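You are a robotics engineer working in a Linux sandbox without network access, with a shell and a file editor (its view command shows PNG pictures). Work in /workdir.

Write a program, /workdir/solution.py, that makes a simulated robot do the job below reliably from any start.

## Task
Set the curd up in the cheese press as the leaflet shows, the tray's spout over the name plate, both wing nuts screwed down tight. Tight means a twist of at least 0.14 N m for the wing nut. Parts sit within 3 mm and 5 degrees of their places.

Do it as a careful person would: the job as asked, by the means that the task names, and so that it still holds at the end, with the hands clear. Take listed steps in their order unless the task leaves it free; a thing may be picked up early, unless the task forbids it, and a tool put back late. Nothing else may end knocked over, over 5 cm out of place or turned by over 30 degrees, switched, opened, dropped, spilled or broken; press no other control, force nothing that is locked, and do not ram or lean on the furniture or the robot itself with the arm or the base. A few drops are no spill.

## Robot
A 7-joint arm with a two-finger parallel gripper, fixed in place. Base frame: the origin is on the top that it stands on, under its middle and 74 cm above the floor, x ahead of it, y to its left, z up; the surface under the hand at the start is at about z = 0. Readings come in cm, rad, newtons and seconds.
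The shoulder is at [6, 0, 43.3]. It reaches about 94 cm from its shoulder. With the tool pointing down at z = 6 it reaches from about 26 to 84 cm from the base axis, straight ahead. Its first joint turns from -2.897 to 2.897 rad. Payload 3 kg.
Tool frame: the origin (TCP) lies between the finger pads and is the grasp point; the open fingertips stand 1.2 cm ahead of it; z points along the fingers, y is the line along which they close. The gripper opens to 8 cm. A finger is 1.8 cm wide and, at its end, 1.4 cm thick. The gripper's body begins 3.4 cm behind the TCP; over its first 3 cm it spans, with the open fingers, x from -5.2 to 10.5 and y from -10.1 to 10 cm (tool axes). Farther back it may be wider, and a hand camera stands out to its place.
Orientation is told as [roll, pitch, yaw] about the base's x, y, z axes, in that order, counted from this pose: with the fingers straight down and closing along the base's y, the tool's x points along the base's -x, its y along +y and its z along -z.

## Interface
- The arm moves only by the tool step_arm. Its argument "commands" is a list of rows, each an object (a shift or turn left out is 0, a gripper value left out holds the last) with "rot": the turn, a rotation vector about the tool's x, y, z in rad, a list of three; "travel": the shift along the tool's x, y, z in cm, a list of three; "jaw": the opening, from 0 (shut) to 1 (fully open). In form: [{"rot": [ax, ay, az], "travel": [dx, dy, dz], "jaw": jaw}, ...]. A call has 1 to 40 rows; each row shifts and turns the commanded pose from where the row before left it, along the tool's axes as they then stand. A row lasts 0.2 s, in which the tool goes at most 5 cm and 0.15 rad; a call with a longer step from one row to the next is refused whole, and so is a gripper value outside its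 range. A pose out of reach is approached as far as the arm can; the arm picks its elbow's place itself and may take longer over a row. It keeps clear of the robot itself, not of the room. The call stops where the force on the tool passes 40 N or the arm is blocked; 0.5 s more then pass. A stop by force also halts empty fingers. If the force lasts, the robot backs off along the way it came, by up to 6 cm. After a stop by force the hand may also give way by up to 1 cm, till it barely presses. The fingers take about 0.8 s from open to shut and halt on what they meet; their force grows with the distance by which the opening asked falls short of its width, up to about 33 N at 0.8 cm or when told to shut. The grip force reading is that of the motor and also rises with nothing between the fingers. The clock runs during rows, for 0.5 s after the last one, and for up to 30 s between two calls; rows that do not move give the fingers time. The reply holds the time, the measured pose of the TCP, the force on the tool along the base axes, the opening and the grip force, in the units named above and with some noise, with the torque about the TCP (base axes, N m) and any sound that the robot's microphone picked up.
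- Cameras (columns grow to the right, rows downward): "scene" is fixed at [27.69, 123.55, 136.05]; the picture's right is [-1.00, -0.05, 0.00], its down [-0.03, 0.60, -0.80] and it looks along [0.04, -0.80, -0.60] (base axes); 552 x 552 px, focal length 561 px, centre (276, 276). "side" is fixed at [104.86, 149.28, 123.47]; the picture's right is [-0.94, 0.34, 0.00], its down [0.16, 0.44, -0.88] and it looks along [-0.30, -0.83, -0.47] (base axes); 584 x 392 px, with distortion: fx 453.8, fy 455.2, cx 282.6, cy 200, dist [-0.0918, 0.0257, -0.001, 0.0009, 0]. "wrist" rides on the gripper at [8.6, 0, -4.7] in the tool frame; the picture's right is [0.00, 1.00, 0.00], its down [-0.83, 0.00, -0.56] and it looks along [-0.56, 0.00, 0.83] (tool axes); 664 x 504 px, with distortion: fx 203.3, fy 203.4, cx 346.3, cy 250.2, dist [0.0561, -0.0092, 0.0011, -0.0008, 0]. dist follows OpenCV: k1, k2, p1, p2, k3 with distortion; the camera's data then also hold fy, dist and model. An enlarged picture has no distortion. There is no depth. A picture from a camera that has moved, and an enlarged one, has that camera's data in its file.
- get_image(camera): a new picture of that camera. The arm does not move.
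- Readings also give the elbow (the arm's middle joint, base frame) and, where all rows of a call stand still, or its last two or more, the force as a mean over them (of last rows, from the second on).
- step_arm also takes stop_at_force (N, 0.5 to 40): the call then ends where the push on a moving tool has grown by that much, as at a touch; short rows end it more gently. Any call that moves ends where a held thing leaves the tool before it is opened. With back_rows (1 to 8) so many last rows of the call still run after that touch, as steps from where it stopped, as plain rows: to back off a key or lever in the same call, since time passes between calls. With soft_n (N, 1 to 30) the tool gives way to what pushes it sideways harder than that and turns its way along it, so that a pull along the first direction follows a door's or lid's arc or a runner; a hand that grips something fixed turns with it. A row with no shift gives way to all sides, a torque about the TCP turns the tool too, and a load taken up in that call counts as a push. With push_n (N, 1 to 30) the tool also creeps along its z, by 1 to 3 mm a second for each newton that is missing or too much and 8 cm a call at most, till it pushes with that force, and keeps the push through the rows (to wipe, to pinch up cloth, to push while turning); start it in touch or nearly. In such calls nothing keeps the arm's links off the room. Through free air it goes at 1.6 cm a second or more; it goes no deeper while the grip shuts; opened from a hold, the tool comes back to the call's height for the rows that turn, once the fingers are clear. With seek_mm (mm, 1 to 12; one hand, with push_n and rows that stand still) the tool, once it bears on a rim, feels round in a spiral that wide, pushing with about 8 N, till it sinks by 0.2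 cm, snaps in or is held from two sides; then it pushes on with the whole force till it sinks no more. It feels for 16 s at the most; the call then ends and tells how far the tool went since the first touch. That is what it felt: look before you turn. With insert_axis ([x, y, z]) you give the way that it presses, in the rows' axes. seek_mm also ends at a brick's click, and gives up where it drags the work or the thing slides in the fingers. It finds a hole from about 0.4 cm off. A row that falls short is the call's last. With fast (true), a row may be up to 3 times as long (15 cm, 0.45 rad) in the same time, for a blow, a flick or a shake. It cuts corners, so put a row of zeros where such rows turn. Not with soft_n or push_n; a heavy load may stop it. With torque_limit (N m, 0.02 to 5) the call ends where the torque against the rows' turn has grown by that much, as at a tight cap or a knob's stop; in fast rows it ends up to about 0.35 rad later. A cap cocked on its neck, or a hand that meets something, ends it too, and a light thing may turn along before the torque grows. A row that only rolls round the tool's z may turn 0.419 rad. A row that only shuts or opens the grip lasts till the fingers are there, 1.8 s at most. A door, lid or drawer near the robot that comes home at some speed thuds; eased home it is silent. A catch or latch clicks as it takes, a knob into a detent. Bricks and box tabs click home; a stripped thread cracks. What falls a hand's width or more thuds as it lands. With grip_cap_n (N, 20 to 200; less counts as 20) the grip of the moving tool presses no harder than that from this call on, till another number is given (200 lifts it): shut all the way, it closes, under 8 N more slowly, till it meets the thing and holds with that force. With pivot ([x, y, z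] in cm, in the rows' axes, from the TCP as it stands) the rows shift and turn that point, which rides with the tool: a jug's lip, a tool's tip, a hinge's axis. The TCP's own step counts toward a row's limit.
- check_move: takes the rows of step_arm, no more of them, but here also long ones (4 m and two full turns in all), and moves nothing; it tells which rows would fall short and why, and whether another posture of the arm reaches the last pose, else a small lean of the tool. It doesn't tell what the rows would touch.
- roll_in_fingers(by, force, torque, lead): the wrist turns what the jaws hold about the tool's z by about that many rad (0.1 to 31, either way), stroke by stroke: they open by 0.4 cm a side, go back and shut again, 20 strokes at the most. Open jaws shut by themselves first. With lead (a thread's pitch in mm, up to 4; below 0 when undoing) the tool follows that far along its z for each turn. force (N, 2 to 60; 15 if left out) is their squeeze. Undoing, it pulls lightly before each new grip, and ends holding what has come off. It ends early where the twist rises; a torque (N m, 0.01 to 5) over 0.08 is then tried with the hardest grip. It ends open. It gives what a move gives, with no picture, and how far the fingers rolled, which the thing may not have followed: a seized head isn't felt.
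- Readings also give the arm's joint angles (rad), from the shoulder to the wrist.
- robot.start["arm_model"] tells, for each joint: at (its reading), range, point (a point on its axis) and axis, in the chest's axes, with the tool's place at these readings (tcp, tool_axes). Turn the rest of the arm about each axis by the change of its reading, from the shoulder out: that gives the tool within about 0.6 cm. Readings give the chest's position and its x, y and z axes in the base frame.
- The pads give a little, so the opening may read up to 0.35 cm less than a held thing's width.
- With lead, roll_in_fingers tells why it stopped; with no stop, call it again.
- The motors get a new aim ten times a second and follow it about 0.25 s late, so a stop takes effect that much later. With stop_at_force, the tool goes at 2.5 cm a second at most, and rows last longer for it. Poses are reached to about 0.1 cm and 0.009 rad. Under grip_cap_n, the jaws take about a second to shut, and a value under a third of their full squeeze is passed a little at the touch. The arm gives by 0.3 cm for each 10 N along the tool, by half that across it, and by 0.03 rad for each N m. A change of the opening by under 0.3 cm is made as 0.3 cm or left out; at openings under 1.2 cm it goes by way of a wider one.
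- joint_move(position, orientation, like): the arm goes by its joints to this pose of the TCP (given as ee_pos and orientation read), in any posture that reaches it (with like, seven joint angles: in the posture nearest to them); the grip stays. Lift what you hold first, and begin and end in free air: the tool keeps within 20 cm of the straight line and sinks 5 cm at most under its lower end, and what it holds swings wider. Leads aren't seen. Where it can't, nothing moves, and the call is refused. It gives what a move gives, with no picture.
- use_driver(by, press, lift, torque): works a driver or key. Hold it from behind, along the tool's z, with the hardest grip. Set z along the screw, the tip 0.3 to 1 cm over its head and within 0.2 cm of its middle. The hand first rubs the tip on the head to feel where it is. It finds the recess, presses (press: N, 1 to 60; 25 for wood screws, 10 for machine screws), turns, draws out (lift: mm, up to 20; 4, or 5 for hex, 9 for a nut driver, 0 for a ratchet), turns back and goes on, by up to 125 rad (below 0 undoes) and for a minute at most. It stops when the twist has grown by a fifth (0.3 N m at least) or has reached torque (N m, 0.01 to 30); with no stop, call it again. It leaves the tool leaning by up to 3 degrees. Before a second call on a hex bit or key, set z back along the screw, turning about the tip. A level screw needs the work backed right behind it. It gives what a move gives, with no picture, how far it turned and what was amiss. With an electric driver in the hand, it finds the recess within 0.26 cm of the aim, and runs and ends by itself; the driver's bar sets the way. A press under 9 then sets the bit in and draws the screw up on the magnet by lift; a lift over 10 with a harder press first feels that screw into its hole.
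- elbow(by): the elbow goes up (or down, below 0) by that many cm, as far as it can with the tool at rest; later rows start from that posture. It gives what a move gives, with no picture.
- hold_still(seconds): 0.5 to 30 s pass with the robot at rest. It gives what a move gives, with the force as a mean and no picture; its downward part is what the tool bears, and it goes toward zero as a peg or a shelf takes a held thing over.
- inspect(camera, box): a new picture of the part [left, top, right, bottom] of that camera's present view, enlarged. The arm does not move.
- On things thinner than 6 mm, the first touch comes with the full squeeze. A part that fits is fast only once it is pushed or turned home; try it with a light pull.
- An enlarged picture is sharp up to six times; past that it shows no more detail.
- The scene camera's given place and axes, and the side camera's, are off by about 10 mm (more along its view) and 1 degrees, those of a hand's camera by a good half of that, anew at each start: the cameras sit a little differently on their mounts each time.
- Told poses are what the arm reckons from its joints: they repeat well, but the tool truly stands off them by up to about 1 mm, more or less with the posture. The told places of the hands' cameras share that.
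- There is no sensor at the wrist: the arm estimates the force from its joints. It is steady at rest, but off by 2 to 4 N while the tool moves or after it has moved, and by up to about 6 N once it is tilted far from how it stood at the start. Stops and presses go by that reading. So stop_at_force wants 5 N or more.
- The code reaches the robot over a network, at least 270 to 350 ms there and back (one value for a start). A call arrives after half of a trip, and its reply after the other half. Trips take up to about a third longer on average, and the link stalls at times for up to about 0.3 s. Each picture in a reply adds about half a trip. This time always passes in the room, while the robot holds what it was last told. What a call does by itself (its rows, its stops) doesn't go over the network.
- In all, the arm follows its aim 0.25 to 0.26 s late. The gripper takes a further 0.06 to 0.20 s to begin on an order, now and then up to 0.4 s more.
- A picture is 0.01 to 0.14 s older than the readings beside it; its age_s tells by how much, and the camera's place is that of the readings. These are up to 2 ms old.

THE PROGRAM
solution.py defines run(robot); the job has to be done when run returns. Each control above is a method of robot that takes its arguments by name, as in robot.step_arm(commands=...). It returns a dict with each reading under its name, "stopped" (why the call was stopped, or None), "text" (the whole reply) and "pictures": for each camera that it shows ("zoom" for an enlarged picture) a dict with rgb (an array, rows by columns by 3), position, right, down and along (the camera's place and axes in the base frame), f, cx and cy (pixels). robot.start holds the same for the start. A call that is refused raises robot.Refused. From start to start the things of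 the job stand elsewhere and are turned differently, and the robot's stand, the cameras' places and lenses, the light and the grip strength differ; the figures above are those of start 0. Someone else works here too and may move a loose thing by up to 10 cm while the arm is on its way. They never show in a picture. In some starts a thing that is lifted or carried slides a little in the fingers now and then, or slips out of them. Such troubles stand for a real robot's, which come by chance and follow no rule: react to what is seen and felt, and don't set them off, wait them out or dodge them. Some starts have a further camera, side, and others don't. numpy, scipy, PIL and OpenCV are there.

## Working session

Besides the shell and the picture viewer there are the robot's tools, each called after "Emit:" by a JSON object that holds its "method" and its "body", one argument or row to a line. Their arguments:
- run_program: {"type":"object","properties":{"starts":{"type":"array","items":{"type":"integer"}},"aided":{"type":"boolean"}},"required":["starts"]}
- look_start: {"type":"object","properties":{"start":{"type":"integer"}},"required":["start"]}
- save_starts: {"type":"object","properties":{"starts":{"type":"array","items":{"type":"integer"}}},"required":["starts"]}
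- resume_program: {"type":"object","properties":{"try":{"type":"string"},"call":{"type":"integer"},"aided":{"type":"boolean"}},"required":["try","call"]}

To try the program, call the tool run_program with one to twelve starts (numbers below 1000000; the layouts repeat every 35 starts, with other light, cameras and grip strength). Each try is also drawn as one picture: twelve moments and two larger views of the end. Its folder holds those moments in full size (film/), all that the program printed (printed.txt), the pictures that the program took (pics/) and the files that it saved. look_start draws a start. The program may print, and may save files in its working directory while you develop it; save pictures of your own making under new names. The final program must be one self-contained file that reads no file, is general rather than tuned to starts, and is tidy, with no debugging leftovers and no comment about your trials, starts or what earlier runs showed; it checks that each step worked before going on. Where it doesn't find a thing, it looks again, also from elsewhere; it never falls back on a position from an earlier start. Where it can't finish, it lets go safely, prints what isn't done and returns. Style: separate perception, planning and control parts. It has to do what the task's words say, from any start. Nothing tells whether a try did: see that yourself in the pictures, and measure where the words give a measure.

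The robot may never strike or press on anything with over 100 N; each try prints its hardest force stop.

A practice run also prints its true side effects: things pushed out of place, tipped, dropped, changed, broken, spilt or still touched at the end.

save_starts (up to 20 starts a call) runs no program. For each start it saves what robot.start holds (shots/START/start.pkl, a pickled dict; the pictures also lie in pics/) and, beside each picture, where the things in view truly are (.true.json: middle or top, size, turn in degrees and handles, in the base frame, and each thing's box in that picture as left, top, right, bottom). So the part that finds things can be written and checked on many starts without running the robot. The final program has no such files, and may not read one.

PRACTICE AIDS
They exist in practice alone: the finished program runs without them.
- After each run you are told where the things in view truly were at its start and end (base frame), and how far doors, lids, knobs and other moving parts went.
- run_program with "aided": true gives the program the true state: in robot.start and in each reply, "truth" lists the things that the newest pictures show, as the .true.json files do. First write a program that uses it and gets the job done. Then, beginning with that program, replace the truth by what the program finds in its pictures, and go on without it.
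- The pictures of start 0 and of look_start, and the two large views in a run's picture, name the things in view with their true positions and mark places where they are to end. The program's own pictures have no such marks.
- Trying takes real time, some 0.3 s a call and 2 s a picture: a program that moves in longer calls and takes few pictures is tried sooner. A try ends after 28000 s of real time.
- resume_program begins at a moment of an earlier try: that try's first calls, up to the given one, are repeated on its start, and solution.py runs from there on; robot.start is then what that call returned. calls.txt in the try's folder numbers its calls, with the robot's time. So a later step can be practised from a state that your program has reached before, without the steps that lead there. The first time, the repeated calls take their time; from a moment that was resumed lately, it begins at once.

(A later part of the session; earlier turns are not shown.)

```bash
cd /workdir && cat src/e_arm.py src/f_plan.py
```

```text
# ======================================================================================
# Planning: what the arm reaches and which way it goes
# ======================================================================================

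FLANGE_BACK, WRIST_OFFSET, LINK_RADIUS = 20.7, 8.8, 6.2
EASY_SPAN, ROOMY_SPAN, FULL_STRETCH = (21.0, 69.0), 30.0, 71.3
LEVEL = 2.5
SWEEP_STEP = np.array([0.02, 0.02, 0.03, 0.03, 0.06, 0.06, 0.1])


def spin(axes, angles):
    """Rotation matrices about one axis for many angles."""
    k = np.cross(np.eye(3), axes)
    return (np.eye(3) + np.sin(angles)[:, None, None] * k
            + (1 - np.cos(angles))[:, None, None] * (k @ k))


class Kinematics:
    def __init__(self, start):
        model = start["arm_model"]
        chest = Pose(start["chest position"], np.array(start["chest axes"]).T)
        self.zero = np.array(model["at"])
        self.low, self.high = np.array(model["range"]).T
        self.points = chest(model["point"])
        self.axes = unit(np.array(model["axis"]) @ chest.R.T)
        self.tool = chest @ Pose(model["tcp"], np.array(model["tool_axes"]).T)
        self.shoulder = self.points[0]

    def forward(self, joints):
        """For rows of joint angles: joint points, joint axes, tool places and tool axes."""
        R, t = np.tile(np.eye(3), (len(joints), 1, 1)), np.zeros((len(joints), 3))
        points, axes = [], []
        for i, (point, axis) in enumerate(zip(self.points, self.axes)):
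            points.append(R @ point + t)
            axes.append(R @ axis)
            R = R @ spin(axis, joints[:, i] - self.zero[i])
            t = points[-1] - R @ point
        return np.stack(points, 1), np.stack(axes, 1), R @ self.tool.p + t, R @ self.tool.R

    def tool_at(self, joints):
        _, _, places, frames = self.forward(joints[None])
        return Pose(places[0], frames[0])

    def azimuth(self, place):
        return np.arctan2(*(place - self.shoulder)[1::-1])

    def first_guess(self, pose):
        """A posture with the elbow up that faces a pose and has the hand rolled like it."""
        azimuth = self.azimuth(pose.p)
        relative = turn(-Z * azimuth) @ pose.R @ FINGERS_DOWN
        roll = rotvec(swing(Z, relative[:, 2]).T @ relative)[2]
        return azimuth, 0.3, 0, 2.1, 0, 0.75, 135 * DEG - (roll + 135 * DEG) % (2 * np.pi)

    def wrist_span(self, pose):
        """How far from the shoulder the wrist stands, with the elbow up."""
        flange = pose.p - FLANGE_BACK * pose.axis - self.shoulder
        inward = -unit(np.r_[flange[:2], 0]) - 0.3 * Z * (pose.axis[:2] @ unit(flange[:2]))
        return np.linalg.norm(flange + WRIST_OFFSET * unit(inward - pose.axis * (inward @ pose.axis)))

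    def within_span(self, pose, least, most):
        """The pose, moved toward or away from the shoulder till the arm reaches it."""
        outward = unit(np.r_[pose.p[:2] - self.shoulder[:2], 0])
        for _ in range(60):
            span = self.wrist_span(pose)
            if least <= span <= most:
                break
            pose = pose.shifted(outward * (0.4 if span < least else -0.4))
        return pose

    def solve(self, poses, near=None):
        """Joint angles for each pose, and its strain: 0 if easy, infinite out of reach.

        They lie close to the posture near, or else have the elbow as high as the limits allow.
        """
        places, frames = np.array([p.p for p in poses]), np.array([p.R for p in poses])
        joints = np.array([self.first_guess(p) if near is None else near for p in poses])
        free_steps, stride = (22, 0.4) if near is None else (0, 0.15)
        scale = np.r_[np.ones(3), np.full(3, 25.0)]
        for step in range(30):
            points, axes, tcp, R = self.forward(joints)
            miss = scale * np.c_[places - tcp, rotvec(frames @ R.transpose(0, 2, 1))]
            J = (scale * np.concatenate([np.cross(axes, tcp[:, None] - points), axes], 2))
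            inverse = J @ np.linalg.inv(J.transpose(0, 2, 1) @ J + 2.0 * np.eye(6))
            wish = self._crowding(joints) * -1.5
            wish[:, 2] -= 0.3 * joints[:, 2]
            wish *= step < free_steps
            change = wish + np.einsum("nij,nj->ni", inverse, miss - np.einsum("nij,ni->nj", J, wish))
            change /= np.maximum(1, np.abs(change).max(1, keepdims=True) / stride)
            joints = np.clip(joints + change, self.low + 0.03, self.high - 0.03)
        strain = (np.abs(joints[:, 2] * np.sin(joints[:, 1])) + 0.3 * np.abs(joints[:, 2])
                  + 6 * (self._crowding(joints) ** 2).sum(1)
                  + 12 * np.abs(joints[:, 2]) * np.maximum(0.35 - np.abs(joints[:, 5]), 0)
                  + 3 * np.maximum(joints[:, 3] - 2.8, 0) + 2 * np.maximum(1.0 - joints[:, 3], 0))
        strain[(np.linalg.norm(miss, axis=1) > 0.15) | (joints[:, 3] < 0.68)] = np.inf
        return joints, strain

    def _crowding(self, joints):
        crowding = (np.maximum(joints - (self.high - 0.45), 0)
                    + np.minimum(joints - (self.low + 0.45), 0))
        crowding[:, 3] = 0
        return crowding

    def posture_for(self, pose, then=None):
        """The posture for a pose; if it can be, one from which the arm goes straight on to then."""
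        if then:
            joints = self.solve([pose], self.solve([then])[0][0])[0][0]
            if pose.apart_from(self.tool_at(joints)) < 0.15:
                return joints
        return self.solve([pose])[0][0]

    def lifted(self, pose, rises, aside):
        """The pose raised by some amounts, stepping aside at first and as the arm's span asks."""
        span = self.wrist_span(pose)
        limits = min(span - 0.01, EASY_SPAN[0]), max(span + 0.01, EASY_SPAN[1])
        return [self.within_span(pose.shifted(rise * Z + min(rise / LEVEL, 1) * aside), *limits)
                for rise in rises]

    def link_balls(self, joints):
        """Centres of balls, LINK_RADIUS wide, that cover the forearm and wrist."""
        points, axes, _, _ = self.forward(joints)
        elbow, wrist, side = points[:, 3], points[:, 5], axes[:, 5]
        balls = [wrist + s * (elbow - wrist) + d * side
                 for s in (0, 0.15, 0.3, 0.5, 0.75, 1) for d in (0, 6.5 * (s < 0.6))]
        return np.stack(balls, 1)


def straight(start, end, step=1.0, turn_step=0.1):
    """Poses along the straight way from start (left out) to end."""
    twist = end.twist_from(start)
    count = int(np.ceil(max(np.linalg.norm(twist[:3]) / step,
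                            np.linalg.norm(twist[3:]) / turn_step, 1e-6)))
    return [start.nudged(twist * (i + 1) / count) for i in range(count)]


def sweep(start, end):
    """Postures, about 1.5 cm apart at the hand, while the joints turn evenly from start to end."""
    return np.linspace(start, end, 2 + int(np.abs((end - start) / SWEEP_STEP).max()))


def thinned(postures, clear):
    """The postures after the first, less those that a short or a clear sweep can skip."""
    here, *rest = postures
    while rest:
        last = next((k for k in range(len(rest) - 1, 0, -1)
                     if np.abs(rest[k] - here).max() < 0.2 or clear(here, rest[k])), 0)
        here, *rest = rest[last:]
        yield here


# ======================================================================================
# Planning: where to look from, how to take a part and where to put it
# ======================================================================================

HAND_POINTS = surface_points(hand_solids(), 1.1)
FINGER_POINTS = surface_points(finger_solids(0.0)[3:], 0.45)
LOWEST_FLIGHT, HIGHEST_FLIGHT = 6.0, 50.0
EASY = 6.0
STEEPEST = np.cos(66 * DEG)
STARTING_TURN = 112 * DEG


def finger_points(opening):
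    right = FINGER_POINTS + Y * opening / 2
    return np.vstack([right, right * (1, -1, 1)])


def hand_points(opening, held):
    return np.vstack([HAND_POINTS[::2], finger_points(opening)[::3]]
                     + ([held.pose(held.shape.skin)] if held else []))


def carried(poses, points):
    """The points, given in the tool's axes, at each of the tool's poses."""
    places, frames = np.array([p.p for p in poses]), np.array([p.R for p in poses])
    return points @ frames.transpose(0, 2, 1) + places[:, None]


def crowding(room):
    """The cost of having only so many cm of room."""
    return np.where(room > 0.1, 0.3 / np.clip(room, 0.1, 1.5) - 0.2, np.inf)


def alike(part):
    """Poses at which the part would look the same; round parts are taken by steps."""
    pose = part.pose
    if not part.kind.turns and abs(pose.axis[2]) < 0.9999:
        level = unit(np.cross(Z, pose.axis))
        pose = Pose(pose.p, np.array([np.cross(level, pose.axis), level, pose.axis]).T)
    ends = [pose] + [pose @ Pose(2 * part.shape.middle, turn(Y * np.pi))] * part.kind.reversible
    return [end @ Pose(R=R) for end in ends for R in yaws(part.kind.turns or 24)]


def pinches(part):
    """Grips that suit a part just as it lies, for when none of its own can be had."""
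    points = part.pose(surface_points(part.shape.solids, 0.07 * part.shape.reach)) - part.middle
    found = []
    for heading, tilt, roll in itertools.product(range(0, 360, 15), (-25, 0, 25, 45), (-15, 0, 15)):
        R = tool_axes(heading * DEG, tilt * DEG) @ turn(X * roll * DEG)
        local = points @ R
        for x, depth in itertools.product((-0.7, 0, 0.7), (0.4, 0.8, 1.2, 1.6)):
            q = local + (x, 0, depth)
            inset = np.minimum(0.85 - np.abs(q[:, 0]), np.minimum(q[:, 2] + 0.45, 1.15 - q[:, 2]))
            touched, firm = q[inset > 0], q[inset > 0.2]
            if len(firm) < 8:
                continue
            ends = [firm[s * firm[:, 1] > (s * firm[:, 1]).max() - 0.1].mean(0) for s in SIDES]
            width, skew = np.ptp(touched[:, 1]), angle(ends[1] - ends[0], Y)
            edgy = width - np.ptp(firm[:, 1])
            centre = (touched[:, 1].max() + touched[:, 1].min()) / 2
            passing = np.abs(q[np.abs(q[:, 0]) < 1.1, 1] - centre).max() - width / 2
            if 0.3 < width < 7.4 and skew < 0.4 and edgy < 0.3 and passing < 0.45:
                tool = Pose(part.middle - R @ (x, -centre, depth), R)
                found.append(Grip(part.pose.inv() @ tool, width,
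                                  3 * skew + 3 * edgy + abs(x) + depth, False))
    return found


def tip_grips(nut):
    """Level grips across the wing tips of a lying nut, which rests on its hub and one tip."""
    along, corners = unit(nut.pose.axis * (1, 1, 0)), nut.corners
    across = corners @ np.cross(Z, along)
    tips, found = corners[[across.argmin(), across.argmax()]], []
    for flip, tilt, gap in itertools.product((0, np.pi), range(-25, 66, 5), (0.09, 0.2)):
        R = tool_axes(np.arctan2(along[1], along[0]) + flip, tilt * DEG)
        level = corners[:, 2].min() + gap - (FINGER_POINTS @ R[2]).min()
        places = np.r_[tips.mean(0)[:2], level] + np.arange(-1, 1, 0.04)[:, None] * along
        x, _, z = np.abs((tips - places[:, None]) @ R - 0.36 * Z).T
        inset = np.minimum(np.minimum(0.89 - x, 0.83 - z), (1.48 - x - z) * 0.7).min(0)
        if inset.max() > 0.12:
            found.append(Grip(nut.pose.inv() @ Pose(places[inset.argmax()], R), np.ptp(across),
                              12 * max(0.0, 0.3 - inset.max()), False))
    return found


def turned_about(place, pose, by):
    """The pose, turned about the upright line through a place."""
    return Pose(place, turn(Z * by)) @ pose.shifted(-place)


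def seat_of(step, press):
    return press.pose @ Pose([step.side * POST_X, 0, step.kind.seat])


def sits_in_place(step, part, press):
    """Whether a part, as it was seen, sits on its seat.

    One that a post or a bore guides can be at the right height nowhere else, and it may rock
    there till the springs bear on it.
    """
    kind, seat = step.kind, seat_of(step, press)
    off, turned = part.pose.p - seat.p, heading(seat.R.T @ part.pose.R)
    low, high = (-1.0, 0.6) if kind is NUT_KIND else (-0.5, 0.5)
    aside, lean = {TRAY_KIND: (0.4, 3.5), CURD_KIND: (0.3, 4.5), MOULD_KIND: (0.4, 4.5),
                   FOLLOWER_KIND: (0.6, 4.5), BLOCK_KIND: (0.6, 6)}.get(kind, (0.7, 10))
    if kind in (TRAY_KIND, CROSSBAR_KIND) and np.cos(kind.turns * turned) < np.cos(
            kind.turns * 5 * DEG):
        return False
    return (np.linalg.norm(off[:2]) < aside and low < off[2] < high
            and angle(part.pose.axis, Z) < lean * DEG)


@dataclasses.dataclass
class Choice:
    """A pose for the tool with its cost, and the pose that the part then has."""
    cost: float = np.inf
    tool: Pose = None
    part: Pose = None
    grip: Grip = None


@dataclasses.dataclass
class Transfer:
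    """A way to take a part and put it down: on its seat, or on the board to be taken anew."""
    cost: float = np.inf
    pick: Choice = None
    put: Choice = None
    to_seat: bool = False

    def __bool__(self):
        return self.pick is not None


def cheapest(choices, further_cost, limit=np.inf):
    """The choice that costs least once further_cost is added, if any costs under limit."""
    choices, found = sorted(choices, key=lambda choice: choice.cost), Choice()
    for k in range(0, len(choices), 48):
        batch = [c for c in choices[k:k + 48] if c.cost < min(limit, found.cost - 0.15)]
        if not batch:
            break
        for choice, extra in zip(batch, further_cost([c.tool for c in batch])):
            if choice.cost + extra < min(limit, found.cost):
                found = dataclasses.replace(choice, cost=choice.cost + extra)
    return found


def summed(*costs):
    """A cost of poses that asks each later cost only for the poses still possible."""
    def total(poses):
        sums = np.zeros(len(poses))
        for cost in costs:
            possible = np.flatnonzero(np.isfinite(sums))
            if len(possible):
                sums[possible] += cost([poses[i] for i in possible])
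        return sums
    return total


class Planner:
    def __init__(self, kinematics, scene):
        self.kinematics, self.scene = kinematics, scene
        self.unreached, self.dents = [], []

    def link_room(self, joints):
        """How far the forearm keeps from everything, for rows of joint angles."""
        scene, balls = self.scene, self.kinematics.link_balls(joints)
        tall = [body for body in [scene.press, *scene.leaflets, *scene.loose]
                if body.corners[:, 2].max() > 4]
        return np.min([balls[..., 2] - scene.ground.under(balls).clip(0, 5)]
                      + [body.distance(balls) for body in tall], axis=(0, 2)) - LINK_RADIUS

    def posture_cost(self, poses):
        joints, cost = self.kinematics.solve(poses)
        for other in self.unreached:
            apart = np.abs([p.twist_from(other) for p in poses]) / (2, 2, 2, 0.2, 0.2, 0.2)
            cost[apart.max(1) < 1] = np.inf
        return cost + crowding(0.5 * (self.link_room(joints) - 0.5))

    def way_out(self, tool):
        """Straight up within the fingers' plane; along the fingers where the stand overhangs."""
< truncated lines 332-334 >
...          return -tool.axis
        return unit(Z - tool.R[:, 1] * tool.R[2, 1])

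    def hand_cost(self, bodies, held=()):
        """The cost of tool poses among some bodies, for fingers that close round what is held."""
        scene = self.scene
        for_fingers = scene.standing.with_bodies(bodies)
        for_hand = for_fingers.with_bodies([scene.stand, *held])

        def cost(opening, width):
            def fingers(poses):
                points = carried(poses, finger_points(opening))
                shut = for_fingers.gaps(carried(poses, finger_points(width)))[0]
                room = np.minimum(for_fingers.clearance(points), scene.stand.distance(points).min(1))
                return crowding(room * (shut > 0.03)) + in_cloth(points)

            def hand(poses):
                points = carried(poses, HAND_POINTS)
                room = for_hand.clearance(points)
                return np.where(room < 0.24, np.inf, crowding(room - 0.35).clip(0, 7)) + in_cloth(points)

            return summed(fingers, hand, self.posture_cost, rising)

        def rising(poses):
            """Close to the shoulder, the arm may be unable to fold enough to lift the hand."""
            strain = np.zeros(len(poses))
            near = [k for k, p in enumerate(poses) if self.kinematics.wrist_span(p) < ROOMY_SPAN]
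            if near:
                strain[near] = self.kinematics.solve([poses[k].shifted(5 * Z) for k in near])[1]
            return 0.5 * strain.clip(0, 8)

        def in_cloth(points):
            return (scene.cloth.under(points) - points[..., 2]).max(1).clip(0) ** 2

        return cost

    def viewpoint(self, points, distance, now, slant=0.0, earlier=(), towards=None):
        """A tool pose from which the camera sees the points, slant away from straight down.

        Its line of sight differs from the earlier ones, and is near towards if that is given.
        """
        target, choices = points.mean(0), []
        azimuth = self.kinematics.azimuth(target)
        for yaw, tilt, aside in itertools.product(range(-90, 181, 30), (-15, 0, 12, 24), (8, 20, 32)):
            R = tool_axes(azimuth + yaw * DEG, tilt * DEG)
            sight = R @ turn(Y * -aside * DEG) @ Z
            cost = (4 * (angle(sight, -Z) - slant) ** 2
                    + sum(4 * max(0, 0.7 - angle(sight, other)) for other in earlier)
                    + (0 if towards is None else 6 * angle(sight, towards) ** 2)
                    + 0.12 * np.linalg.norm(rotvec(R @ now.R.T)))
            for scale in (1.0, 1.25, 1.6):
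                place = target - scale * distance * sight - R @ CAMERA_IN_TOOL.p
                choices.append(Choice(cost + 1.5 * (scale - 1), Pose(place, R)))
        relief = self.scene.everything()
        hand = np.vstack([HAND_POINTS[::2]] + [finger_points(opening)[::3]
                                               for opening in (1.0, 4.5, FULL_OPENING)])
        screens = [body for body in self.scene.screens + self.scene.loose
                   if np.linalg.norm(body.middle - target) > 2]

        def room(poses):
            return np.where(relief.headroom(carried(poses, hand)) > 2.5, 0, np.inf)

        def hidden(poses):
            eyes = np.repeat(carried(poses, CAMERA_IN_TOOL.p[None]), len(points), 1).reshape(-1, 3)
            covered = [body.hides(np.tile(points, (len(poses), 1)), eyes) for body in screens]
            return 4 * np.any(covered, axis=0).reshape(len(poses), -1).mean(1)

        return cheapest(choices, summed(room, hidden, self.posture_cost)).tool

    def column(self, pose, joints, heights, points):
        """Postures that lift the hand's points to some heights; not plumb where that is cramped."""
        scene, kinematics = self.scene, self.kinematics
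        relief = scene.standing.with_bodies(scene.loose)

        def merit(aside):
            passed = carried(kinematics.lifted(pose, np.r_[1, 2:20:1.8], aside), points)
            return min(relief.clearance(passed).min(), scene.stand.distance(passed).min(),
                       0.7) - 0.04 * np.linalg.norm(aside)

        aside = np.zeros(3)
        if merit(aside) < 0.5:
            aside = max([aside] + [far * R[0] for far in (1, 2, 4) for R in yaws(8)], key=merit)
        rises = np.maximum(heights - pose.p[2], 0)
        return kinematics.solve(kinematics.lifted(pose, rises, aside), joints)[0]

    def route(self, start, end, opening, held=None):
        """Postures by which the hand rises, crosses as low as it clears all, and sinks again.

        Each end of the way is given as (the tool's pose, the posture).
        """
        points, relief = hand_points(opening, held), self.scene.everything()

        def clear(*ends):
            postures = sweep(*ends)
            _, _, places, frames = self.kinematics.forward(postures)
            passed = (points @ frames.transpose(0, 2, 1) + places[:, None]).reshape(-1, 3)
            return (passed[:, 2].min() > LOWEST_FLIGHT and relief.headroom(passed) > 1.5
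                    and self.link_room(postures).min() > 1.0)

        if clear(start[1], end[1]):
            return [end[1]]
        lowest = min(start[0].p[2], end[0].p[2])
        heights = np.arange(lowest, max(lowest + 5, HIGHEST_FLIGHT), LEVEL)
        up, down = self.column(*start, heights, points), self.column(*end, heights, points)
        top = next((k for k in range(len(heights)) if clear(up[k], down[k])), len(heights) - 1)
        return [*thinned(up[:top + 1], clear), down[top], *thinned(down[top::-1], clear)]

    def unfolded(self, pose, opening, held=None):
        """The pose moved outward, for a cramped arm, as far as the hand keeps clear."""
        way = straight(pose, self.kinematics.within_span(pose, ROOMY_SPAN, FULL_STRETCH))
        room = self.scene.everything().headroom(carried(way, hand_points(opening, held)))
        return [pose, *way][np.argmin(np.r_[room > 1, False])]

    def insertion(self, step, grip, cost=None, limit=np.inf):
        """The best pose in which to let a part go over its seat."""
        kind, seat = step.kind, seat_of(step, self.scene.press)
        cost = cost or self.hand_cost(self.scene.loose)
        count = kind.turns if kind in (TRAY_KIND, CROSSBAR_KIND) else 24
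        choices = [Choice(1.2 * drop, pose @ grip.tool, pose, grip)
                   for drop in {0, kind.drop / 2, kind.drop} for R in yaws(count)
                   for pose in [seat @ Pose(drop * Z, R)]]
        if not step.side:
            choices = [c for c in choices if c.tool(CAMERA_IN_TOOL.p)[2] > c.part.p[2] + 1]

        def from_over_posts(poses):
            return self.kinematics.solve([p.shifted(POST_TOP * Z) for p in poses])[1].clip(0, 3)

        def turning_on(poses):
            spare = self.kinematics.high[6] - self.kinematics.solve(poses)[0][:, 6]
            return np.where(spare > STARTING_TURN + 0.45, 0, np.inf) + self.posture_cost(
                [turned_about(seat.p, pose, -STARTING_TURN) for pose in poses])

        further = {TRAY_KIND: [from_over_posts], NUT_KIND: [turning_on]}.get(kind, [])
        return cheapest(choices, summed(cost(grip.release, grip.width), *further), limit)

    def free_spots(self, part, relief):
        """Some places on the board with room for the part, the roomiest and handiest first."""
        spots = self.scene.board.pose(np.mgrid[-30:31:2.0, -16:13:2.0, BOARD_TOP:2].reshape(3, -1).T)
        radii = np.arange(0.0, 13, 0.75)
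        rise = relief.under(spots[:, None, None] + radii[:, None, None] * yaws(32)[:, 0]) - BOARD_TOP
        flat, free = (np.where(blocked.any(2), radii[:, None].T, 13).min(1)
                      for blocked in (np.abs(rise) > 0.2, rise > 0.2))
        radius = np.linalg.norm(spots[:, :2] - self.kinematics.shoulder[:2], axis=1)
        merit = (free + np.minimum(flat, 5) - 0.25 * np.abs(radius - 47)
                 - 0.04 * np.linalg.norm(spots - part.middle, axis=1))
        long = part.kind is CROSSBAR_KIND
        chosen = []
        for k in np.argsort(-merit):
            if (flat[k] > (2 if long else min(part.shape.reach, 6) + 0.7)
                    and all(np.linalg.norm(spots[k] - other) > 5 for other in chosen)):
                chosen.append(spots[k])
        return chosen[:12 if long else 4]

    def putting_aside(self, part, bodies):
        """A planner of where to let a part go on the board: upright, or in some attitude."""
        relief = self.scene.standing.with_bodies([self.scene.stand, *bodies])
        spots, cost = self.free_spots(part, relief), self.hand_cost(bodies)
        outline = part.shape.skin[::3] * 1.05

        def attitudes_for(grip):
            closing, most = grip.tool.R[:, 1], part.kind.settles * DEG
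            for base in (np.eye(3), swing(closing, unit(closing * (1, 1, 0)))):
                for lean in np.unique(np.linspace(-most, most, 9)):
                    R = turn(base @ closing * lean) @ base
                    if angle(R[:, 2], Z) <= most + 0.01:
                        yield 1.5 * (angle(R[:, 2], Z) / max(most, 0.1)) ** 2, R

        def plan(grip, attitude=None, limit=np.inf, turns=yaws(12)):
            choices = []
            for price, R in attitudes_for(grip) if attitude is None else [(0.0, attitude)]:
                if (R @ grip.tool.R)[2, 2] > -STEEPEST or price > limit:
                    continue
                height = 0.06 - (part.shape.corners @ R[2]).min()
                poses = [Pose(spot + height * Z, yaw) @ Pose(R=R) for spot in spots
                         for yaw in self.scene.board.pose.R @ turns]
                levels = relief.under(carried(poses, outline)) if poses else []
                choices += [Choice(price + 0.1 * (k // 12), pose @ grip.tool, pose, grip)
                            for k, (pose, level) in enumerate(zip(poses, levels))
                            if level.max() < BOARD_TOP + 0.2 and level.mean() > 0.9 * BOARD_TOP]
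            return cheapest(choices, cost(grip.release, grip.width), limit)

        return plan

    def best_transfer(self, part, grips, poses, putting, limit=np.inf):
        """The transfer with the grip that serves both taking and putting best."""
        def awkwardness(R):
            dented = sum((R[:, 1] @ dent) ** 8 for dent in self.dents[-4:] * part.kind.soft)
            return 0.6 * (1 + R[2, 2]) + 5 * R[2, 1] ** 2 + 2 * dented

        options = []
        for grip in grips:
            frames = [(pose, pose.R @ grip.tool.R) for pose in poses]
            choices = [Choice(grip.cost + awkwardness(R), pose @ grip.tool, pose, grip)
                       for pose, R in frames if R[2, 2] < -STEEPEST and abs(R[2, 1]) < 0.45]
            options += [choices] * bool(choices)
        cost, found = self.hand_cost(self.scene.others(part), [part]), Transfer()
        for choices in sorted(options, key=lambda choices: min(c.cost for c in choices)):
            grip, room = choices[0].grip, min(limit, found.cost - 0.2)
            pick = cheapest(choices, cost(grip.opening, grip.width), room)
            put = putting(pick, room - pick.cost) if pick.tool else Choice()
            if put.tool:
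                found = Transfer(pick.cost + put.cost, pick, put)
        return found

    def direct(self, part, step):
        cost = self.hand_cost(self.scene.others(part))
        found = self.best_transfer(part, [g for g in part.kind.grips if g.final], alike(part),
                                   lambda pick, limit: self.insertion(step, pick.grip, cost, limit))
        return dataclasses.replace(found, to_seat=True)

    def standing_up(self, part, limit=np.inf):
        """The transfer that stands a part upright on a free spot."""
        plan = self.putting_aside(part, self.scene.others(part))

        def upright(pick, most):
            return plan(pick.grip, None, most)

        found = self.best_transfer(part, part.kind.grips, alike(part), upright, limit)
        if part.kind is NUT_KIND and abs(part.pose.axis[2]) < 0.6:
            found = self.best_transfer(part, tip_grips(part), [part.pose], upright,
                                       min(limit, found.cost)) or found
        return found

    def relocation(self, part, easy, limit=np.inf):
        """The transfer that brings a part to a free spot: upright if it can, else as it lies."""
        plan, found = self.putting_aside(part, self.scene.others(part)), self.standing_up(part, limit)

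        def as_it_lies(pick, most):
            return plan(pick.grip, pick.part.R, most)

        if found.cost > easy:
            found = self.best_transfer(part, part.kind.grips, alike(part), as_it_lies,
                                       min(limit, found.cost) - 3.5) or found
        if not found and limit == np.inf:
            found = self.best_transfer(part, pinches(part), [part.pose], as_it_lies)
        return found

    def laying_down(self, part, grip, upright, avoided=()):
        """Where to let a held part go: upright, or else so that it is easily stood up later."""
        plan = self.putting_aside(part, [*self.scene.loose, *avoided])
        found = plan(grip) if upright else Choice()
        if found.tool:
            return found
        attitude = part.pose.R
        if part.kind is NUT_KIND and part.pose.axis[2] < -0.9:
            attitude = turn(attitude[:, 0] * 30 * DEG) @ attitude
        for put in sorted((plan(grip, attitude, turns=R[None]) for R in yaws(12)),
                          key=lambda put: put.cost):
            if put.cost < found.cost > 0.8 * EASY:
                later = self.standing_up(Part(part.kind, put.part), min(found.cost, 2 * EASY)).cost
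                if put.cost + min(later, 2 * EASY) < found.cost:
                    found = dataclasses.replace(put, cost=put.cost + min(later, 2 * EASY))
        return found if found.tool else plan(grip, FINGERS_DOWN @ grip.tool.R.T)

    def transfer(self, part, step, moves=0):
        """How to take a part: straight to its seat, or first to a spot where it lies better.

        The more moves it has had already, the more awkward a grip may be.
        """
        easy, direct = EASY * (1 + moves), self.direct(part, step)
        if direct.cost < easy:
            return direct
        return self.relocation(part, easy, direct.cost - 3) or direct

    def among(self, loose):
        """A planner for the same scene with only these parts lying about."""
        scene = copy.copy(self.scene)
        scene.loose = loose
        return Planner(self.kinematics, scene)

    def in_the_way(self, part, step):
        """The neighbours that bar the way in which a part could otherwise be taken."""
        pick = self.among([part]).transfer(part, step).pick

        def bars(other):
            cost = self.among([other]).hand_cost([other], [part])
            return np.isinf(cost(pick.grip.opening, pick.grip.width)([pick.tool])[0])

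        return [other for other in self.scene.others(part) if pick and bars(other)]
```

```bash
cd /workdir && cat src/g_control.py
```

```text
# ======================================================================================
# Control: moving the arm and taking pictures
# ======================================================================================

# Paces, in cm a row.
CREEP, GENTLE, CAREFUL, BRISK = 0.14, 0.45, 0.75, 4.5
MAX_ROWS, SHORT_SWEEP, LONG_SWEEP = 40, 0.2, 1.2
NO_WAY = "no way was found"


class Setback(Exception):
    """Something went otherwise than planned, and the step has to be begun anew."""


class GiveUp(Exception):
    """The job cannot be finished."""


class Arm:
    def __init__(self, robot):
        self.robot = robot
        self.lens = robot.start["pictures"]["wrist"]
        self.mount, self.careful = CAMERA_IN_TOOL, False
        self._read(robot.start)

    def _read(self, reply):
        lean = Rotation.from_euler("xyz", reply["orientation"]).as_matrix()
        self.tool = Pose(reply["ee_pos"], lean @ FINGERS_DOWN)
        self.width, self.joints = reply["width"], np.array(reply["joint angles"])
        self.force, self.torque = np.array(reply["contact_force"]), np.array(reply["ft_torque"])
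        self.grip_force = reply["gripper_force"]
        return reply.get("stopped")

    def rows(self, poses, pace):
        rows, here = [], self.tool
        limits = (min(pace, CAREFUL), 0.07) if self.careful else (pace, 0.14)
        for pose in poses:
            for there in straight(here, pose, *limits):
                rows.append({"rot": rotvec(here.R.T @ there.R).tolist(),
                             "travel": here.local(there.p).tolist()})
                here = there
        return rows

    def send(self, rows, **options):
        """Runs the rows; tells why the arm stopped, if it did."""
        for batch in np.array_split(rows, -(-len(rows) // MAX_ROWS)):
            stopped = self._read(self.robot.step_arm(commands=list(batch), **options))
            if stopped:
                return stopped
        return None

    def false_alarm(self, stopped):
        return bool(stopped) and "left the tool" in stopped and self.grips_something()

    def follow(self, poses, pace=BRISK, **options):
        """Moves through the poses, and goes on after a false alarm about the grip."""
        stopped = self.send(self.rows(poses, pace), **options)
        if self.false_alarm(stopped):
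            rest = poses[int(np.argmin([self.miss(pose) for pose in poses])):]
            stopped = self.send(self.rows(rest, pace), **options)
        return stopped

    def sweep_to(self, pose, joints):
        """Goes to a pose and posture by the joints; tells why the arm stopped, if it did."""
        lean = Rotation.from_matrix(pose.R @ FINGERS_DOWN).as_euler("xyz")
        aim = {"position": pose.p.tolist(), "orientation": lean.tolist(), "like": joints.tolist()}
        try:
            stopped = self._read(self.robot.joint_move(**aim))
            if self.false_alarm(stopped):
                stopped = self._read(self.robot.joint_move(**aim))
        except self.robot.Refused:
            stopped = NO_WAY
        return stopped

    def grips_something(self, least_width=0.0):
        """Whether the jaws bear on a thing, at once or after a pause."""
        for pause in (1.5, 0):
            if self.width > max(0.08, least_width) and self.grip_force > 0.7:
                return True
            if pause:
                self.wait(pause)
        return False

    def steady_grip_force(self):
        self.wait(2.5)
        readings = []
        for _ in range(5):
            self.wait(0.5)
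            readings.append(self.grip_force)
        return np.mean(np.sort(readings)[:4])

    def miss(self, pose):
        return pose.apart_from(self.tool)

    def settle(self, pose, within=0.045):
        for _ in range(4):
            if self.miss(pose) < within:
                break
            if self.follow([pose], 2.0):
                raise Setback("the hand met something")

    def feel(self, pose, pace, force):
        """Moves straight to a pose; tells whether a touch ended the move."""
        return self.follow([pose], pace, stop_at_force=force)

    def roll(self, by, pace, jaws=None, **options):
        """Rolls about the tool's z by so many rad a row, first setting the jaws if told to."""
        count = int(np.ceil(abs(by) / pace))
        first = [] if jaws is None else [{"jaw": jaws / FULL_OPENING}]
        return self.send(first + [{"rot": [0, 0, by / max(count, 1)]}] * count + [{}], **options)

    def reaches(self, poses):
        reply = self.robot.check_move(commands=self.rows(poses, 12.0)[:MAX_ROWS])
        return "fall short" not in reply["text"]

    def raise_elbow(self):
        with contextlib.suppress(self.robot.Refused):
            self._read(self.robot.elbow(by=25))

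    def wait(self, seconds):
        self._read(self.robot.hold_still(seconds=seconds))

    def set_jaws(self, *widths):
        """Takes the jaws through some widths, and on to the last if a stop halts them."""
        rows = [{"jaw": float(np.clip(width / FULL_OPENING, 0, 1))} for width in widths] + [{}]
        if self.send(rows):
            self.send(rows[-2:])

    def seek_down(self):
        """Pressing lightly downward, feels round in a small spiral till the hand sinks."""
        self.send([{}, {}], push_n=5, seek_mm=3, insert_axis=(-self.tool.R[2]).tolist())

    def view(self, points=None, most=6.0):
        """A picture of the hand's camera, enlarged to the points if there are any."""
        if points is None:
            picture = self.robot.get_image(camera="wrist")["pictures"]["wrist"]
        else:
            whole = View(self.lens, np.zeros(3), self.width)
            whole.eye = self.tool @ self.mount
            pixels = whole.project(points).clip(0, whole.size)
            low, high = pixels.min(0), pixels.max(0)
            size = whole.size / np.clip(min(whole.size / np.maximum(high - low, 1)), 1, most)
            corner = np.clip((low + high - size) / 2, 0, whole.size - size)
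            frame = [float(v) for v in (*corner, *(corner + size))]
            picture = self.robot.inspect(camera="wrist", box=frame)["pictures"]["zoom"]
        return View(picture, self.tool.p, self.width, self.mount)


class Rover:
    """Takes the hand about the scene, clear of what is known to stand there, and looks."""

    def __init__(self, robot):
        self.arm, self.kinematics = Arm(robot), Kinematics(robot.start)
        self.scene = self.planner = self.held = None
        self.grip_width, self.setbacks = 0.0, 0
        self.grey = np.zeros(3)

    def travel(self, target, then=None):
        """Goes to a target; if it can't, that is ruled out, with the pose meant to follow it."""
        arm = self.arm
        if target is None:
            raise Setback("no free pose was found for the hand")
        goal = target, self.kinematics.posture_for(target, then)
        for slowly in (arm.careful, False, False):
            route = self.planner.route((arm.tool, arm.joints), goal, arm.width, self.held)
            done = self.glide(route) if slowly else all(map(self.take_posture, route))
            if done and arm.miss(target) < 0.5:
                return
            if abs(arm.joints[2]) > 1.0:
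                self.unfold()
        self.planner.unreached += [target, then or target]
        raise Setback("the arm fell short of a pose")

    def unfold(self):
        """Brings the elbow of a cramped arm up again."""
        arm = self.arm
        arm.follow([self.planner.unfolded(arm.tool, arm.width, self.held)], 2.0)
        arm.raise_elbow()

    def glide(self, route):
        """Takes the hand along a route by rows, which shake a lightly held part less."""
        postures = [self.arm.joints, *route]
        poses = [self.kinematics.tool_at(joints) for ends in zip(postures, route)
                 for joints in sweep(*ends)[1:]]
        return self.arrived(poses[-1], self.arm.follow(poses))

    def take_posture(self, goal, start=None):
        """Turns the joints evenly to a posture; tells whether they got there.

        A sweep that is long or is refused is halved, and a short one that is refused goes by rows.
        """
        arm = self.arm
        start = arm.joints if start is None else start
        turns, pose = np.abs(goal - start), self.kinematics.tool_at(goal)
        if turns.max() < 0.012:
            return True
        stopped = NO_WAY if turns[:-1].max() > LONG_SWEEP else arm.sweep_to(pose, goal)
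        if stopped is NO_WAY and turns.max() > SHORT_SWEEP:
            middle = (start + goal) / 2
            return self.take_posture(middle, start) and self.take_posture(goal, middle)
        if stopped is NO_WAY:
            stopped = arm.follow([pose], 3.0)
        return self.arrived(pose, stopped)

    def arrived(self, pose, stopped):
        self.check_hold()
        if stopped:
            raise Setback("the hand was stopped on its way")
        return self.arm.miss(pose) < 1.0

    def note_held(self, part):
        self.held, self.arm.careful = part, bool(part and part.kind.soft)

    def still_holds(self):
        if self.held and not self.arm.grips_something(0.6 * self.grip_width):
            self.note_held(None)
        return self.held is not None

    def check_hold(self):
        if self.held and not self.still_holds():
            raise Setback("the part has slipped from the fingers")

    def look(self, points=None, most=6.0):
        view = self.arm.view(points, most)
        if self.scene:
            screens = self.scene.screens + self.scene.loose
            if self.held:
                screens.append(self.held.placed(view.tool @ self.held.pose))
            view.balance(self.scene.board, screens, self.grey)
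            self.grey = view.grey
        return view

    def look_from(self, points, distance, frame=None, **wishes):
        """Goes to a viewpoint for the points and takes a picture of them, or of a frame."""
        self.travel(self.planner.viewpoint(points, distance, self.arm.tool, **wishes))
        return self.look(points if frame is None else frame)

    def look_from_two_sides(self, points, distance, frame, slant):
        first = self.look_from(points, distance, frame, slant=slant)
        sight = unit(points.mean(0) - first.eye.p)
        return [first, self.look_from(points, distance, frame, slant=slant, earlier=[sight])]

    def overview(self, azimuth):
        radial = turn(Z * azimuth)[:, 0]
        pose = Pose(np.r_[self.kinematics.shoulder[:2], 48] + 43 * radial,
                    tool_axes(azimuth, 15 * DEG))
        if self.scene:
            self.travel(pose)
        else:
            self.take_posture(self.kinematics.posture_for(pose))
        return self.look()

    def calibrate(self):
        """(support, pose) of the camera on the hand: from a wide picture, then from close-ups."""
        arm = self.arm
        arm.set_jaws(FULL_OPENING)
        arm.mount = CAMERA_IN_TOOL
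        arm.mount = camera_mount([self.look(arm.tool([(0, -8, 0), (0, 8, 0)]), 1.3)] * 2, 1.5)[1]
        fingers = [Body(open_fingers_shape([side]), arm.tool) for side in SIDES]
        return camera_mount([self.look(padded(finger, 0.8), 5.5) for finger in fingers], 0.4)

    def find_press(self):
        """Looks round for the press, and sets the scene up by it."""
        ahead, mount = self.kinematics.azimuth(self.arm.tool.p), (0.0, None)
        for tries, aside in enumerate((0, 35, -35, 70, -70, 15, -15)):
            overview = self.overview(np.clip(ahead + aside * DEG, -2.2, 2.2))
            if mount[0] < 0.8:
                mount = best([mount, self.calibrate()])
            self.arm.mount = mount[1] or CAMERA_IN_TOOL
            overview.eye = overview.tool @ self.arm.mount
            score, press = best(press_near(overview, place) for place in press_candidates(overview))
            if press:
                score, press = press_near(self.look(padded(press, 5)), press.pose.p)
            if score > SURE and mount[0] > 0.8 - 0.07 * tries:
                break
        else:
            raise GiveUp("the press was not found")
        if press.pose.local(np.zeros(3))[1] > 0:
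            press = press.turned(turn(Z * np.pi))
        self.set_scene(press, overview)
        self.check_name_plate(overview)
        return overview

    def set_scene(self, press, overview):
        self.scene = Scene(press)
        self.planner = Planner(self.kinematics, self.scene)
        overview.balance(self.scene.board, self.scene.screens, self.grey)
        self.grey = overview.grey
        self.scene.note_surroundings(overview, [])

    def check_name_plate(self, overview):
        """Makes sure of the side on which the name plate is, and turns the scene if need be."""
        press, yellow = self.scene.press, np.zeros(2)
        for side, slant in itertools.product(SIDES, (0.5,)):
            sight = unit(press.pose.R @ (0, -side * np.tan(slant), -1))
            view = self.look_from(press.pose([(x, 0, z) for x in (-12, 12) for z in (2, 18)]), 30,
                                  padded(press, 3), slant=slant, towards=sight)
            score, press = refit(press, [view], (0.6, 0.25), slack(1, 0.05, 0.1, 3))
            yellow = np.maximum(yellow, name_plate_sides(press, view))
            if abs(yellow[0] - yellow[1]) > 0.08:
                break
        if yellow[1] > yellow[0]:
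            self.set_scene(press.turned(turn(Z * np.pi)), overview)
        else:
            self.scene.press = press

    def measure_press(self):
        """Fixes the press's pose from two sides; seeks it afresh if it has been moved."""
        scene = self.scene
        press = scene.press
        for least in (1.2 * SURE, 0.9 * SURE):
            points = press.pose([(x, y, 5) for x in (-8, 8) for y in (-6, 6)])
            views = self.look_from_two_sides(points, 27, padded(press, 2.5), 0.35)
            score, press = press_again(press, views, scene.stack)
            if score > least:
                scene.press = press
                return scene.update()
            view = self.look_from(points, 40, padded(press, 12))
            score, found = best(press_near(view, place) for place in press_candidates(view))
            if score > 0.7 * SURE:
                askew = found.pose.R[:, 0] @ press.pose.R[:, 0] < 0
                press = found.turned(turn(Z * np.pi * askew))
        raise Setback("the press is not where it was")

    def survey(self, overview=None, spread=1.0, slant=0.0):
        """Pictures the board and the table round it tile by tile, and notes what lies there."""
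        scene, views = self.scene, []
        for x, y in ((-26, -14), (-26, 10), (0, 10), (26, 10), (26, -14), (0, -14)):
            centre = np.array([x * spread, y * spread, 1])
            inner, frame = (scene.board.pose([centre + (a * wide, b * 0.88 * wide, 0)
                                              for a in SIDES for b in SIDES])
                            for wide in (8, 17 * spread))
            try:
                views.append(self.look_from(inner, 38, frame, slant=slant))
            except Setback as setback:
                print("A tile was left out:", setback)
        if overview:
            scene.note_surroundings(overview, views)
        scene.note_loose_parts(views)

    def examine(self, rough):
        """A close look from two sides at a part noted earlier: (the part, the views)."""
        scene, kind = self.scene, rough.kind
        screens = scene.screens + scene.others(rough)
        part, views, sights = rough, [], []
        for _ in range(3):
            views.append(self.look_from(
                around(part.middle + 0.3 * Z, min(0.5 * kind.shape.reach, 0.6 * kind.shape.middle[2])),
                15 + 1.3 * kind.shape.reach, padded(part, 2.0), slant=0.45, earlier=sights))
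            sights.append(unit(part.middle - views[-1].eye.p))
            score, found = best([
                locate(kind, part.middle, views[-2:], scene.ground, screens, len(views) > 1),
                sharpened(part, views[-2:], scene.ground, screens, 0.3)])
            if score < 0.5 * SURE:
                break
            part = found
            if len(views) > 1 and all(likeness(part, [view], screens, give=0.15) > 0.9 * SURE
                                      for view in views[-2:]):
                scene.loose = scene.others(rough) + [part]
                return part, views[-2:]
        scene.false_leads.append(rough)
        scene.loose = scene.others(rough)
        raise Setback(f"the {kind.name} is not where it was noted")
```

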